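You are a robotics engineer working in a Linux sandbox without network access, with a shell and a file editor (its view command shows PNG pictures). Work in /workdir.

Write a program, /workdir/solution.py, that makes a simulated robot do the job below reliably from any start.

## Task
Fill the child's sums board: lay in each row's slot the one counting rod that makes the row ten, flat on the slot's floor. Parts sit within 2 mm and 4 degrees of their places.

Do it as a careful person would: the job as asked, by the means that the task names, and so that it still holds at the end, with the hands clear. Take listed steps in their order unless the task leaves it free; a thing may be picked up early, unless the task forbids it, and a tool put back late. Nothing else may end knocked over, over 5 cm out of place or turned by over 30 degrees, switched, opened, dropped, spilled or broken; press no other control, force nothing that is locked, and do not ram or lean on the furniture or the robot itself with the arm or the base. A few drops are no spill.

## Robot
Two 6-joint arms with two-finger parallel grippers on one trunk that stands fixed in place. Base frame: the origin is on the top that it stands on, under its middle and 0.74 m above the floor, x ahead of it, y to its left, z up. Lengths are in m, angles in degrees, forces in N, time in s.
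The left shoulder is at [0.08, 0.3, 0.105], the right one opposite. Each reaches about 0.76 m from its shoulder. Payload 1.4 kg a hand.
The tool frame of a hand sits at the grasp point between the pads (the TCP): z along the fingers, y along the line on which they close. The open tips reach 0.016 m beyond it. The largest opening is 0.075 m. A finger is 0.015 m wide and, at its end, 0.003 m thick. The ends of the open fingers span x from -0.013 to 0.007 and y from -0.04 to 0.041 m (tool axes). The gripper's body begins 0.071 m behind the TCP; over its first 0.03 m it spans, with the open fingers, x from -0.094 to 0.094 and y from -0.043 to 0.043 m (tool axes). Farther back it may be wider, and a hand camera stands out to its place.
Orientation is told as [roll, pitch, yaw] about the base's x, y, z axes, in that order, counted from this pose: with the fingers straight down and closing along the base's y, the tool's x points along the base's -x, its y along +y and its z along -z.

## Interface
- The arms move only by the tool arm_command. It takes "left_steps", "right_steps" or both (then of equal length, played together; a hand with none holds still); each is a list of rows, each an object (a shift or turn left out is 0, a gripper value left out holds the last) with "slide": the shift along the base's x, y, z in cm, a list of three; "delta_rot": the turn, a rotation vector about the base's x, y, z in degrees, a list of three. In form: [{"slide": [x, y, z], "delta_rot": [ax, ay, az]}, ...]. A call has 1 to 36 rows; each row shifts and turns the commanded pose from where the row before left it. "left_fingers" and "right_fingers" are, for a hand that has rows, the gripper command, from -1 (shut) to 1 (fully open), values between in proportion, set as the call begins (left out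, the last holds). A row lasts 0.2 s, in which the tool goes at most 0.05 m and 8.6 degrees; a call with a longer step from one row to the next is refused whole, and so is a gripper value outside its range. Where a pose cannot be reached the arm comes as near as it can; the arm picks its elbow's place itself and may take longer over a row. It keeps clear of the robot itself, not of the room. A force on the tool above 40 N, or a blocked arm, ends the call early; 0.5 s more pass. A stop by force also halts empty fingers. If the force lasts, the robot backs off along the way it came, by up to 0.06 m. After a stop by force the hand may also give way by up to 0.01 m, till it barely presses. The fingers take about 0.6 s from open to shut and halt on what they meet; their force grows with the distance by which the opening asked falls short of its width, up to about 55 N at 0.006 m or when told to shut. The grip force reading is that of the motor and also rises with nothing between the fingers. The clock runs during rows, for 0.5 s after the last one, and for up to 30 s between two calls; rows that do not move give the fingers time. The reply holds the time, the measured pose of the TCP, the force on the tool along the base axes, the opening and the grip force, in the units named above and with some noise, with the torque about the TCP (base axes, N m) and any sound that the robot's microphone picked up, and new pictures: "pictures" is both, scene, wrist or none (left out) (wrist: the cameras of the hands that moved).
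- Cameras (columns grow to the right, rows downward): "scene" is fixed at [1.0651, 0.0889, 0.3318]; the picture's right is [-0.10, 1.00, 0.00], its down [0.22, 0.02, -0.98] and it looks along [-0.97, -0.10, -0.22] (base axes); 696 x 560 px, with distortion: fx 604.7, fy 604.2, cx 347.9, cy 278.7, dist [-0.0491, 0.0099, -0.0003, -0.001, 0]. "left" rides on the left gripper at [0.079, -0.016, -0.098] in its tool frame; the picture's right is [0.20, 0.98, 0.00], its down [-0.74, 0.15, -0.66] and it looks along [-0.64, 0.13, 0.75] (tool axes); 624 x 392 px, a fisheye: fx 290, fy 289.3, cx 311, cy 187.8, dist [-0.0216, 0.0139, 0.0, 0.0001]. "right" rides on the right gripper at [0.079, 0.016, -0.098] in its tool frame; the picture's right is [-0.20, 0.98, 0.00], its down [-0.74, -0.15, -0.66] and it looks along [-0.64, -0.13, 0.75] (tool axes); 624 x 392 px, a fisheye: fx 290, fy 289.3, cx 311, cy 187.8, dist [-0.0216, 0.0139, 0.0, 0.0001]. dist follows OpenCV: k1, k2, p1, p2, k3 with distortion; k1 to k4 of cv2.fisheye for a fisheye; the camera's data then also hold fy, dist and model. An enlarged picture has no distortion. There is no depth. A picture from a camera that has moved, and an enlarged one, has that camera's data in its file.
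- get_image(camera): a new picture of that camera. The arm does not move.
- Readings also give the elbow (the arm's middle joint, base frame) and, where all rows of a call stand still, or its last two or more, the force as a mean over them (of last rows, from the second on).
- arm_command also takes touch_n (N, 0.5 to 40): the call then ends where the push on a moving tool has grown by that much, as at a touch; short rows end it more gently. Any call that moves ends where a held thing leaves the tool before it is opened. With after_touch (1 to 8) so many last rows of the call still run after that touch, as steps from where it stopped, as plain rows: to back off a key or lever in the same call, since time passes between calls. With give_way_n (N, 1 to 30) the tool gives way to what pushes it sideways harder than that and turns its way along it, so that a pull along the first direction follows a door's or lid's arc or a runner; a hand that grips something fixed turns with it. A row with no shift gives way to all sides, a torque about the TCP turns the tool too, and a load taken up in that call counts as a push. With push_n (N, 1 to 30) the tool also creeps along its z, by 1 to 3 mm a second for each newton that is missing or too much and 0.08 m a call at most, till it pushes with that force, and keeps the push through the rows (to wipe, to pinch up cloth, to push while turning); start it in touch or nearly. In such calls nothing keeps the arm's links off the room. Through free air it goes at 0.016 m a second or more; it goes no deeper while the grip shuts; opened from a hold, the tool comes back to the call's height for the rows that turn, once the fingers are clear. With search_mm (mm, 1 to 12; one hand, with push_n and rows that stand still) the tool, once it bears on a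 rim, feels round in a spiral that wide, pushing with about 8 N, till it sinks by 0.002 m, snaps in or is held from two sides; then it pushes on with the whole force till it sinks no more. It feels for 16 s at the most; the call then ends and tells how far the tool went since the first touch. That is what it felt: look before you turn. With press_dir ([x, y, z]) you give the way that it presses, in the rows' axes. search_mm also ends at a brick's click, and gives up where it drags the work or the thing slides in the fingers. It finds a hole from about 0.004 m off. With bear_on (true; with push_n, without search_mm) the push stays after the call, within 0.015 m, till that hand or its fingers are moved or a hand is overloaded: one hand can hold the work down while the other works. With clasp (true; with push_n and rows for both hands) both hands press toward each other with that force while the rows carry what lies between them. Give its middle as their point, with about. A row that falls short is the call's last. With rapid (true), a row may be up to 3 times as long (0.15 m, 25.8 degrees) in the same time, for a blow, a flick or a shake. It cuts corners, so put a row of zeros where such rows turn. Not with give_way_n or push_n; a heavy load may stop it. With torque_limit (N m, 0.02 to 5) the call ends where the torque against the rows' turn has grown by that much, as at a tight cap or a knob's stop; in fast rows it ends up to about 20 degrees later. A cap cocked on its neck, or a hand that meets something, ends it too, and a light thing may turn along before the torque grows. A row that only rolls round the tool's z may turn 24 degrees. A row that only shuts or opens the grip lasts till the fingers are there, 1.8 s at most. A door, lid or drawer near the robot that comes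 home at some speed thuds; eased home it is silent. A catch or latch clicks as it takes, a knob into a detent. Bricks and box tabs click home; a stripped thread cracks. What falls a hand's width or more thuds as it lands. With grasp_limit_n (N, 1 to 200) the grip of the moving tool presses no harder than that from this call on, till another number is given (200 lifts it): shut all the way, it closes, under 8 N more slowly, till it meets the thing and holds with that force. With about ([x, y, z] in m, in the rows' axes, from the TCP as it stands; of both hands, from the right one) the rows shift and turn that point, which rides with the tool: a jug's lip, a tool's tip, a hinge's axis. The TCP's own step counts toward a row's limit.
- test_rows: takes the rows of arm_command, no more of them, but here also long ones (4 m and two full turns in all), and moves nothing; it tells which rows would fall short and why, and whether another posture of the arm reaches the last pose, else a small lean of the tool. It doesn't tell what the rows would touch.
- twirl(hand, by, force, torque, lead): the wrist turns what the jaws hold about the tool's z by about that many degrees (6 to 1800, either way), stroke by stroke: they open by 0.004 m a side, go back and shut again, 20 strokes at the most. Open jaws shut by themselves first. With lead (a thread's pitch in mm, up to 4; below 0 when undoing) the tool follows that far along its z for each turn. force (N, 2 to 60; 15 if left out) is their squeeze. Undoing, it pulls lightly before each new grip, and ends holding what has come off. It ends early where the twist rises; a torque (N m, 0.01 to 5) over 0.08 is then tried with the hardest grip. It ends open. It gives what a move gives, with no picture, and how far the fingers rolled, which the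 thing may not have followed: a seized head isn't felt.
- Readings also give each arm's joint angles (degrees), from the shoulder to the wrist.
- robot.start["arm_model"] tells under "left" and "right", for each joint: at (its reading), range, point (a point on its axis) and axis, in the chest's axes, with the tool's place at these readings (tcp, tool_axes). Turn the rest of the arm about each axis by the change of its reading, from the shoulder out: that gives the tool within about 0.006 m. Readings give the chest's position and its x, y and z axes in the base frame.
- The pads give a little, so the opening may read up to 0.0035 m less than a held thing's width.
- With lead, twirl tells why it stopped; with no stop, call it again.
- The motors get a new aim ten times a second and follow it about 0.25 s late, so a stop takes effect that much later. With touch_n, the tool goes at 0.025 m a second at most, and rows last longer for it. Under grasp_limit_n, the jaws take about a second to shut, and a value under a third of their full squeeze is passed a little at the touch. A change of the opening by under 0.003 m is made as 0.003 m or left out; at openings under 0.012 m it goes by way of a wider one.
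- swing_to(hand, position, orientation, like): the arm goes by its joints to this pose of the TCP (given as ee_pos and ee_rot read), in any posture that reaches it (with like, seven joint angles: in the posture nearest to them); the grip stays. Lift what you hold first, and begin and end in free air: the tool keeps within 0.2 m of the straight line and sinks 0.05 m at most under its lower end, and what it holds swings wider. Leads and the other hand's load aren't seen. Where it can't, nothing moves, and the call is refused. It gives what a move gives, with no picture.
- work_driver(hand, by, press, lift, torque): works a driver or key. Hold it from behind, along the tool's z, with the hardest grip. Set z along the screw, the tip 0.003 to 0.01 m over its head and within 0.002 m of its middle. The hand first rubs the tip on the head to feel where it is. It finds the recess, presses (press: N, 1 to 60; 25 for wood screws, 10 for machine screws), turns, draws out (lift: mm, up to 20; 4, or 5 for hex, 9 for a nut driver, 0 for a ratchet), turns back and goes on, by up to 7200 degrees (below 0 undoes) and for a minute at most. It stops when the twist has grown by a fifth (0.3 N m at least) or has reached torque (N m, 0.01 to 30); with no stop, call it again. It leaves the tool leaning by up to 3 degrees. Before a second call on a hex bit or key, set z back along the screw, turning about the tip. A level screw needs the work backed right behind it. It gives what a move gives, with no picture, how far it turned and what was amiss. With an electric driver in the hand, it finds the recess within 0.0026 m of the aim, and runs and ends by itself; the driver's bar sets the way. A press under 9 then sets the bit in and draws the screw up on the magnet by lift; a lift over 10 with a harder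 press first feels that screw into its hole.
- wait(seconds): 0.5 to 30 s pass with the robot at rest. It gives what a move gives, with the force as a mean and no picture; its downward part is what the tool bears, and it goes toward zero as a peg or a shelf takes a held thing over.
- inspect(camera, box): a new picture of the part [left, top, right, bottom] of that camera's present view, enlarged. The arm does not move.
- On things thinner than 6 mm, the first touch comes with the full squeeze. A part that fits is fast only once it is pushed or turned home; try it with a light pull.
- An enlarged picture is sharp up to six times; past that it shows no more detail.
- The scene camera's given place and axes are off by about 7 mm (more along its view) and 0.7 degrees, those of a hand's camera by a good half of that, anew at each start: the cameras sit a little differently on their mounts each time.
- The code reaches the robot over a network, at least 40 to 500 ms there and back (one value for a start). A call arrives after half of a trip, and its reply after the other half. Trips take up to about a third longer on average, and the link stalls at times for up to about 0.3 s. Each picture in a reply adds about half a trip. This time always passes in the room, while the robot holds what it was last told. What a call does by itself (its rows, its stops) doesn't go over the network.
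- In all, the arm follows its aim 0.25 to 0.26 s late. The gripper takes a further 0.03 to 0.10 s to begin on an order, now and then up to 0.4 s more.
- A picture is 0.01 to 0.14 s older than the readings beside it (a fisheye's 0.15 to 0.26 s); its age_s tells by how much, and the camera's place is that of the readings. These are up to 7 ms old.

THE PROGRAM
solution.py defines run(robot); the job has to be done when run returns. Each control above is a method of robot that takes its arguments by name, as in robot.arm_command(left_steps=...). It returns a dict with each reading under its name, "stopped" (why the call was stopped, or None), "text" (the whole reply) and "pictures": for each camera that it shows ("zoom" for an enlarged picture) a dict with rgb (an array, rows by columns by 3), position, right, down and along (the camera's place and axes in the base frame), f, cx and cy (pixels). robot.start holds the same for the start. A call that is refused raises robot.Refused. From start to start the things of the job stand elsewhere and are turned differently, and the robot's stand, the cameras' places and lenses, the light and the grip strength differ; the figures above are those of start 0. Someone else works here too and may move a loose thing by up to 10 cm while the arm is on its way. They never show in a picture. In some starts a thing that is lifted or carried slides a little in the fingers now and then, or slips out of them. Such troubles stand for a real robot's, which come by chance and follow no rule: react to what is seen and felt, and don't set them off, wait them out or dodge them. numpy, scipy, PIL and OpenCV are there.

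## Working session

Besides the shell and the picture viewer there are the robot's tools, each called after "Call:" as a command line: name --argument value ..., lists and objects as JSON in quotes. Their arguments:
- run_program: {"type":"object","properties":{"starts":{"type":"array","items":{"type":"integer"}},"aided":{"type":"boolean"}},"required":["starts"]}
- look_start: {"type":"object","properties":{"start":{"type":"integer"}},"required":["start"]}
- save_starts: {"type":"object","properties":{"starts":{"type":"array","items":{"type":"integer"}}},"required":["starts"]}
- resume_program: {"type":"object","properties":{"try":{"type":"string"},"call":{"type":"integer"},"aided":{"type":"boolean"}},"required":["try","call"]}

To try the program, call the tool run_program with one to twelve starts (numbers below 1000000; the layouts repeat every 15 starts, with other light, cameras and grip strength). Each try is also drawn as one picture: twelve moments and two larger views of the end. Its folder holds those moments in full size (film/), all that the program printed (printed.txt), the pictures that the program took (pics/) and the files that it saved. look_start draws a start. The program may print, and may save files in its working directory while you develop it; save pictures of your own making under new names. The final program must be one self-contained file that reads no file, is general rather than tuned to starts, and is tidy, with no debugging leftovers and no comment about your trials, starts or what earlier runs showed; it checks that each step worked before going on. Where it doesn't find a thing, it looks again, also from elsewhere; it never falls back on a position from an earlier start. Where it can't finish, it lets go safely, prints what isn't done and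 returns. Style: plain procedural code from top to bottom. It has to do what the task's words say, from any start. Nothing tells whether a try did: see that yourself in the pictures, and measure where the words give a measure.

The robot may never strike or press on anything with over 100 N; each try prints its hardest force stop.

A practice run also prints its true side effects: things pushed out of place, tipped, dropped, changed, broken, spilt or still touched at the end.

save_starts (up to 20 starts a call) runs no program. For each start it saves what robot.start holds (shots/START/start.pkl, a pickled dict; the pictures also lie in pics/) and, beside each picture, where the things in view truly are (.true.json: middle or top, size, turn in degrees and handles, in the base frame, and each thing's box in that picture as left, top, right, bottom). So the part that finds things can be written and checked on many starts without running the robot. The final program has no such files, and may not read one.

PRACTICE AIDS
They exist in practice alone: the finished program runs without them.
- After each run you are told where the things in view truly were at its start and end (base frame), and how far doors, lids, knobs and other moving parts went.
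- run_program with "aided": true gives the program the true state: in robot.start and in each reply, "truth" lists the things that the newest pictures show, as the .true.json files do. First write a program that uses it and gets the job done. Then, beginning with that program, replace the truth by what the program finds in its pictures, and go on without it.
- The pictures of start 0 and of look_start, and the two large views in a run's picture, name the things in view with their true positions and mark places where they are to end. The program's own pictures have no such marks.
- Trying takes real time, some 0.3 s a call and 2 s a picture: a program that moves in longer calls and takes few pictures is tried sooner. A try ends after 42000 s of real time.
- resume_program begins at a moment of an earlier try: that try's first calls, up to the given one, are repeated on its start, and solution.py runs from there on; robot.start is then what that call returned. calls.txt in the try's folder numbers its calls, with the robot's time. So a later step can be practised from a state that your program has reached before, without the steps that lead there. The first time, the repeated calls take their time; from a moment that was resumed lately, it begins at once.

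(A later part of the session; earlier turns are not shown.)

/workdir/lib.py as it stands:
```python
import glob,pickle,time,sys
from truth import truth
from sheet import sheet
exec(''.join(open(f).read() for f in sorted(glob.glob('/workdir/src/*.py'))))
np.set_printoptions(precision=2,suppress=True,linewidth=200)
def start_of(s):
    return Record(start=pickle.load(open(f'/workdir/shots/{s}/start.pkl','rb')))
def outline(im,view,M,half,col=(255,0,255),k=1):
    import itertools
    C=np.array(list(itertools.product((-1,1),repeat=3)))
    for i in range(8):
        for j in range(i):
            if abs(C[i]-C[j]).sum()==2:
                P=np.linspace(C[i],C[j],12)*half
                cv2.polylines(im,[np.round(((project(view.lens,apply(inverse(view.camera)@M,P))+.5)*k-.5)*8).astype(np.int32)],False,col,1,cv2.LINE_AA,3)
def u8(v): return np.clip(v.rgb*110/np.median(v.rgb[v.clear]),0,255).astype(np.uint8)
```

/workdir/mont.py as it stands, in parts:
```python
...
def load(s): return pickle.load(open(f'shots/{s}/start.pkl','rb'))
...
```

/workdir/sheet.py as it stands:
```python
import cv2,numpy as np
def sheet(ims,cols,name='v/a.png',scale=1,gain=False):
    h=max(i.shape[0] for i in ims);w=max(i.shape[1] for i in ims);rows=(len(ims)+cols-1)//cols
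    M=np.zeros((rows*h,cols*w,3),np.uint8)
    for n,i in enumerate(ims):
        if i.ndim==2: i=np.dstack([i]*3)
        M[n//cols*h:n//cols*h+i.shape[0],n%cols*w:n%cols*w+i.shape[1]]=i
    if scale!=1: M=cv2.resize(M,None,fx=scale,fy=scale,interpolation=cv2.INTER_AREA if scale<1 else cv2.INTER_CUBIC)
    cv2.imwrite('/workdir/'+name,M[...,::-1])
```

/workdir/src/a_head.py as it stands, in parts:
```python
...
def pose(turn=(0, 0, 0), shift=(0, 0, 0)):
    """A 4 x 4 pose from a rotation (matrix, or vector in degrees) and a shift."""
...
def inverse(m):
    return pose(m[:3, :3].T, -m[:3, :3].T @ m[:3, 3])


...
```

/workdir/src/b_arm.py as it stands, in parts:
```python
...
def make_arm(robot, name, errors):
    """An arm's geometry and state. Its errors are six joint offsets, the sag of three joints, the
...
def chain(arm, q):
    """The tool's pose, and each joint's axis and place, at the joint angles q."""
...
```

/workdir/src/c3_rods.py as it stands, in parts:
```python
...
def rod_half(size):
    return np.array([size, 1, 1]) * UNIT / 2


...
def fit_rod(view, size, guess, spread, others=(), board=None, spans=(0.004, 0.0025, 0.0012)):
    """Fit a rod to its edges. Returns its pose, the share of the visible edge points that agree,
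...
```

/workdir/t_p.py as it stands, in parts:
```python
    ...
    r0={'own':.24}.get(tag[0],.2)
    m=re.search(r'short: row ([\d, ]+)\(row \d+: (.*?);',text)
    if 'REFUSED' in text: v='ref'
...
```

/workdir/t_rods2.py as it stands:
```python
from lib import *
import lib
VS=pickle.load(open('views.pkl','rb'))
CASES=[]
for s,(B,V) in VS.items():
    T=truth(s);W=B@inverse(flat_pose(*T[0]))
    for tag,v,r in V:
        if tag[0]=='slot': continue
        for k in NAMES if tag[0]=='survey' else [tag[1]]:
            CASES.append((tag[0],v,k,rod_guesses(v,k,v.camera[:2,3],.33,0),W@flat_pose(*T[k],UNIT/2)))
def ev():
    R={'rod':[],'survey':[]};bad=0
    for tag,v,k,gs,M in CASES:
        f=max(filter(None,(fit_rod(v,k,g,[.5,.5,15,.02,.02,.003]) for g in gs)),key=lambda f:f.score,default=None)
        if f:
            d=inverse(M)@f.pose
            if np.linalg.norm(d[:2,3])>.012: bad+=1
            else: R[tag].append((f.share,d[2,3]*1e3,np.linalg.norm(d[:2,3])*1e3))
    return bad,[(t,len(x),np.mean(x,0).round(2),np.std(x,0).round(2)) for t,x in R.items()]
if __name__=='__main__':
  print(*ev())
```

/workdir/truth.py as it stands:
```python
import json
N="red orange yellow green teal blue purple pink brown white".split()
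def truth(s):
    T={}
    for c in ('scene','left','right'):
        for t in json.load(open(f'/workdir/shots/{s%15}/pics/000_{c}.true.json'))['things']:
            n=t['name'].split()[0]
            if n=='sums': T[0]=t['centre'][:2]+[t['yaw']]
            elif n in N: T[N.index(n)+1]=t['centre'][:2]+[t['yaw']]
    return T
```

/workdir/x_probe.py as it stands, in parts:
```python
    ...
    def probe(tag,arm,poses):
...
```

View /workdir/v/a.png

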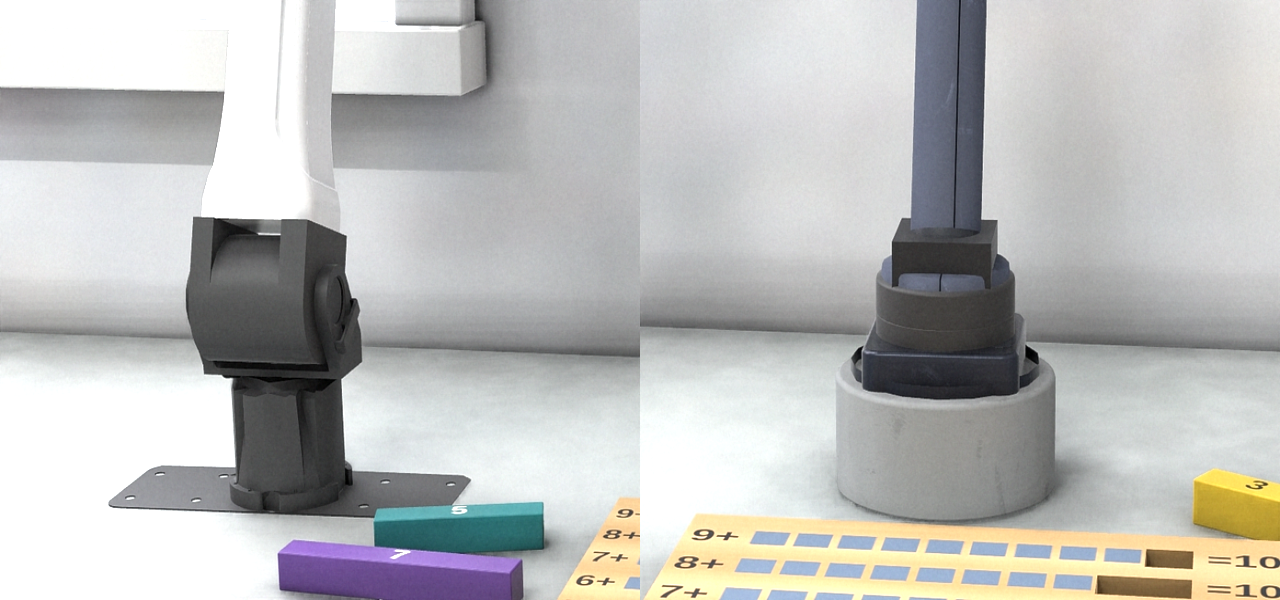

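```bash
cd /workdir && cat > t_p2.py <<'E'
from lib import *
import re
out,_=pickle.load(open('runs/011_start0/probe.pkl','rb'))
A={n:make_arm(start_of(0),n,np.zeros(17)) for n in('left','right')}
HIGH=np.array([0,-15,55,85,90,0.]);B=[];FREE=[]
for tag,name,qs,text in out:
    m=re.search(r'short: row ([\d, ]+)\(row \d+: (.*?);',text)
    if 'REFUSED' in text: continue
    if not m: FREE.append((name,qs[-1]));continue
    rows=[int(x) for x in m[1].replace(',',' ').split()]
    if rows[0]<=9: continue
    i=rows[0]-9;B.append((tag[0],name,(qs[i]+qs[i-1])/2,m[2]))
print(len(B),len(FREE))
def pack(L):
    T=[];P=[];O=[]
    for name,q in L:
        t,ax,p=chain(A[name],q);T.append(t);P.append(p);O.append(chain(A['left' if name=='right' else 'right'],HIGH)[2])
    return np.array(T),np.array(P),np.array(O)
DB=pack([(b[1],b[2]) for b in B]);DF=pack(FREE)
def seg(X,a,b):
    d=(b-a)[:,None];s=np.clip(((X-a[:,None])*d).sum(-1)/(d*d).sum(-1),0,1);return np.linalg.norm(X-a[:,None]-s[...,None]*d,axis=-1)
P0=dict(plate_y=.07,plate_r=.04,plate_z=0,house=.045,shoulder=.055,upper=.045,foot=.06,foot_z=.04,pole=.03,
  cam_x=.08,cam_z=-.1,cam_r=.025,back_x=-.07,back_y=.03,back_z=-.075,back_r=.02,side_x=-.02,side_y=.03,side_z=-.07,side_r=.02,tip_r=.005,mid_r=.01,w3=.04,w4=.04,w5=.04)
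def clear(p,D,detail=False):
    T,P,O=D;p=Record(**p);n=len(T)
    H=np.array([(0,s*.018,.012,p.tip_r) for s in(-1,1)]+[(-.02,s*.022,-.03,p.mid_r) for s in(-1,1)]+[(p.cam_x,0,p.cam_z,p.cam_r)]+[(p.back_x,s*p.back_y,p.back_z,p.back_r) for s in(-1,1)]+[(p.side_x,s*p.side_y,p.side_z,p.side_r) for s in(-1,1)])
    X=np.concatenate([np.einsum('nij,kj->nki',T[:,:3,:3],H[:,:3])+T[:,None,:3,3],P[:,3:6]],1);R=np.r_[H[:,3],p.w3,p.w4,p.w5]
    c=lambda *v:np.tile(v,(n,1)).astype(float);G=[]
    for J in(P,O):
        b=J[:,0]*(1,1,0)
        G+=[seg(X,b+(0,-p.plate_y,p.plate_z),b+(0,p.plate_y,p.plate_z))-p.plate_r,seg(X,b,J[:,0])-p.house,np.linalg.norm(X-J[:,None,1],axis=-1)-p.shoulder,seg(X,J[:,1],J[:,2])-p.upper]
    G+=[seg(X,c(0,0,0),c(0,0,p.foot_z))-p.foot,seg(X,c(0,0,0),c(0,0,1))-p.pole]
    G=(np.array(G)-R).transpose(1,0,2).reshape(n,-1)
    return (G.min(1),np.divmod(G.argmin(1),len(R))) if detail else G.min(1)
K=list(P0);x0=np.array([P0[k] for k in K])
def res(x):
    p=dict(zip(K,x));return np.r_[clear(p,DB),np.minimum(clear(p,DF),0),(x-x0)*.15]
r=least_squares(res,x0,loss='soft_l1',f_scale=.003);p=dict(zip(K,r.x));print({k:round(float(v),3) for k,v in p.items()})
e,(o,h)=clear(p,DB,True);print('rms',e.std()*1e3,np.percentile(e*1e3,[2,10,50,90,98]),'free violated',np.sort(clear(p,DF))[:8]*1e3)
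for k in('own','pole','other'): s=np.array([b[0]==k for b in B]);print(k,s.sum(),np.percentile(e[s]*1e3,[5,25,50,75,95]))
print(np.bincount(o),np.bincount(h))
E
python t_p2.py
```

```text
632 3
{'plate_y': 0.068, 'plate_r': 0.045, 'plate_z': 0.039, 'house': 0.041, 'shoulder': 0.048, 'upper': 0.034, 'foot': 0.048, 'foot_z': 0.042, 'pole': 0.018, 'cam_x': 0.091, 'cam_z': -0.1, 'cam_r': 0.011, 'back_x': -0.076, 'back_y': 0.027, 'back_z': -0.062, 'back_r': 0.019, 'side_x': -0.008, 'side_y': 0.019, 'side_z': -0.055, 'side_r': 0.026, 'tip_r': 0.006, 'mid_r': 0.015, 'w3': 0.023, 'w4': 0.014, 'w5': 0.036}
rms 6.46475915420118 [-15.35  -6.92   0.12   6.9   16.27] free violated [-7.73  7.68  9.77]
own 309 [-11.61  -4.    -0.59   2.64  12.92]
pole 125 [-8.32 -2.56  0.22  2.39 12.1 ]
other 198 [-6.88 -2.21  1.03  3.54  8.74]
[125   0 179   5 130   0  67   1 103  22] [ 42  18  26  38 144  64 101 107  86   0   0   6]
```

```bash
cd /workdir && python - <<'E'
s=open('t_p2.py').read()
a=s.index('P0=dict');b=s.index('K=list')
s=s[:a]+'''P0=dict(bx=.04,by=.1,bz=.06,shoulder=.048,upper=.034,foot=.048,foot_z=.045,pole=.018,
  cam_x=.09,cam_y=.015,cam_z=-.1,cam_r=.012,back_x=-.08,back_y=.03,back_z=-.062,back_r=.015,side_x=0,side_y=.03,side_z=-.06,side_r=.015,tip_r=.006,mid_r=.012,w3=.03,w5=.036,up_x=-.044,up_z=-.1,up_r=.04)
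def clear(p,D,detail=False):
    T,P,O=D;p=Record(**p);n=len(T)
    H=np.array([(0,s*.018,.012,p.tip_r) for s in(-1,1)]+[(-.02,s*.022,-.03,p.mid_r) for s in(-1,1)]+[(p.cam_x,s*p.cam_y,p.cam_z,p.cam_r) for s in(-1,1)]+[(p.back_x,s*p.back_y,p.back_z,p.back_r) for s in(-1,1)]+[(p.side_x,s*p.side_y,p.side_z,p.side_r) for s in(-1,1)]+[(p.up_x,0,p.up_z,p.up_r)])
    H=np.r_[H,(H[6:8]+H[8:10])/2]
    X=np.concatenate([np.einsum('nij,kj->nki',T[:,:3,:3],H[:,:3])+T[:,None,:3,3],P[:,[3,5]]],1);R=np.r_[H[:,3],p.w3,p.w5]
    c=lambda *v:np.tile(v,(n,1)).astype(float);G=[]
    for J in(P,O):
        b=J[:,0]*(1,1,0)
        d=np.abs(X-b[:,None])-(p.bx,p.by,p.bz)
        G+=[np.linalg.norm(np.maximum(d,0),axis=-1)+np.minimum(d.max(-1),0),np.linalg.norm(X-J[:,None,1],axis=-1)-p.shoulder,seg(X,J[:,1],J[:,2])-p.upper]
    G+=[seg(X,c(0,0,0),c(0,0,p.foot_z))-p.foot,seg(X,c(0,0,0),c(0,0,1))-p.pole]
    G=(np.array(G)-R).transpose(1,0,2).reshape(n,-1)
    return (G.min(1),np.divmod(G.argmin(1),len(R))) if detail else G.min(1)
'''+s[b:]
open('t_p3.py','w').write(s)
E
python t_p3.py
```

```text
632 3
{'bx': 0.035, 'by': 0.1, 'bz': 0.07, 'shoulder': 0.046, 'upper': 0.033, 'foot': 0.049, 'foot_z': 0.041, 'pole': 0.019, 'cam_x': 0.101, 'cam_y': 0.027, 'cam_z': -0.09, 'cam_r': -0.004, 'back_x': -0.079, 'back_y': 0.029, 'back_z': -0.062, 'back_r': 0.017, 'side_x': -0.001, 'side_y': 0.03, 'side_z': -0.06, 'side_r': 0.014, 'tip_r': 0.007, 'mid_r': 0.015, 'w3': 0.009, 'w5': 0.034, 'up_x': -0.026, 'up_z': -0.077, 'up_r': 0.043}
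rms 5.935338079120579 [-13.08  -6.21   0.05   6.07  11.21] free violated [-3.4   9.95 12.66]
own 309 [-11.31  -3.75  -0.16   2.74   8.6 ]
pole 125 [-8.92 -3.08  0.17  2.89  7.25]
other 198 [-6.3  -1.72  0.37  3.14  7.28]
[111 192   6 134  58   6 102  23] [46 25 17 38 65 77 58 72 79 54 66 16 17  0  2]
```

```bash
cd /workdir; grep -h -o "[a-z ]*short[a-z ]*" runs/00[2-5]*/printed.txt 2>/dev/null | sort | uniq -c | head -5; python - <<'E'
import pickle,glob
seen=set()
for f in glob.glob('/workdir/runs/00[45]*/log.pkl'):
    for e in pickle.load(open(f,'rb')):
        for r in e:
            if isinstance(r,dict) and 'text' in r:
                for l in r['text'].split('\n'):
                    if 'short' in l and l[:25] not in seen: seen.add(l[:25]);print(l[:250],r['stopped'],[k for k in r if 'short' in k])
E
cat > t_fp.py <<'E'
from t_rods2 import *
ims=[]
for tag,v,k,gs,M in CASES:
    f=max(filter(None,(fit_rod(v,k,g,[.5,.5,15,.02,.02,.003]) for g in gs)),key=lambda f:f.score,default=None)
    if f and np.linalg.norm((inverse(M)@f.pose)[:2,3])>.012:
        print(tag,k,round(f.share,2),f.ends,round(f.score),f.pose[:3,3],M[:3,3]);im=u8(v);outline(im,v,f.pose,rod_half(k));ims.append(im)
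sheet(ims,2)
E
python t_fp.py
```

```text
      1  fell short 
      4  left hand would fall short
      1  right hand would fall short
      7  short by 
      2 left hand would fall short
right hand out of reach, approached as far as the arm can: row 15 (row 15: the arm would meet the robot's body; short by 0.005 m and 2.0 degrees) fell short []
survey 10 0.56 2 21 [ 0.1  -0.07  0.01] [ 0.22 -0.38  0.01]
survey 9 0.97 1 115 [ 0.5  -0.56  0.01] [0.4  0.48 0.01]
survey 9 0.77 2 66 [ 0.45 -0.63  0.01] [0.47 0.44 0.01]
survey 10 0.59 1 18 [0.13 0.01 0.01] [ 0.21 -0.32  0.01]
```

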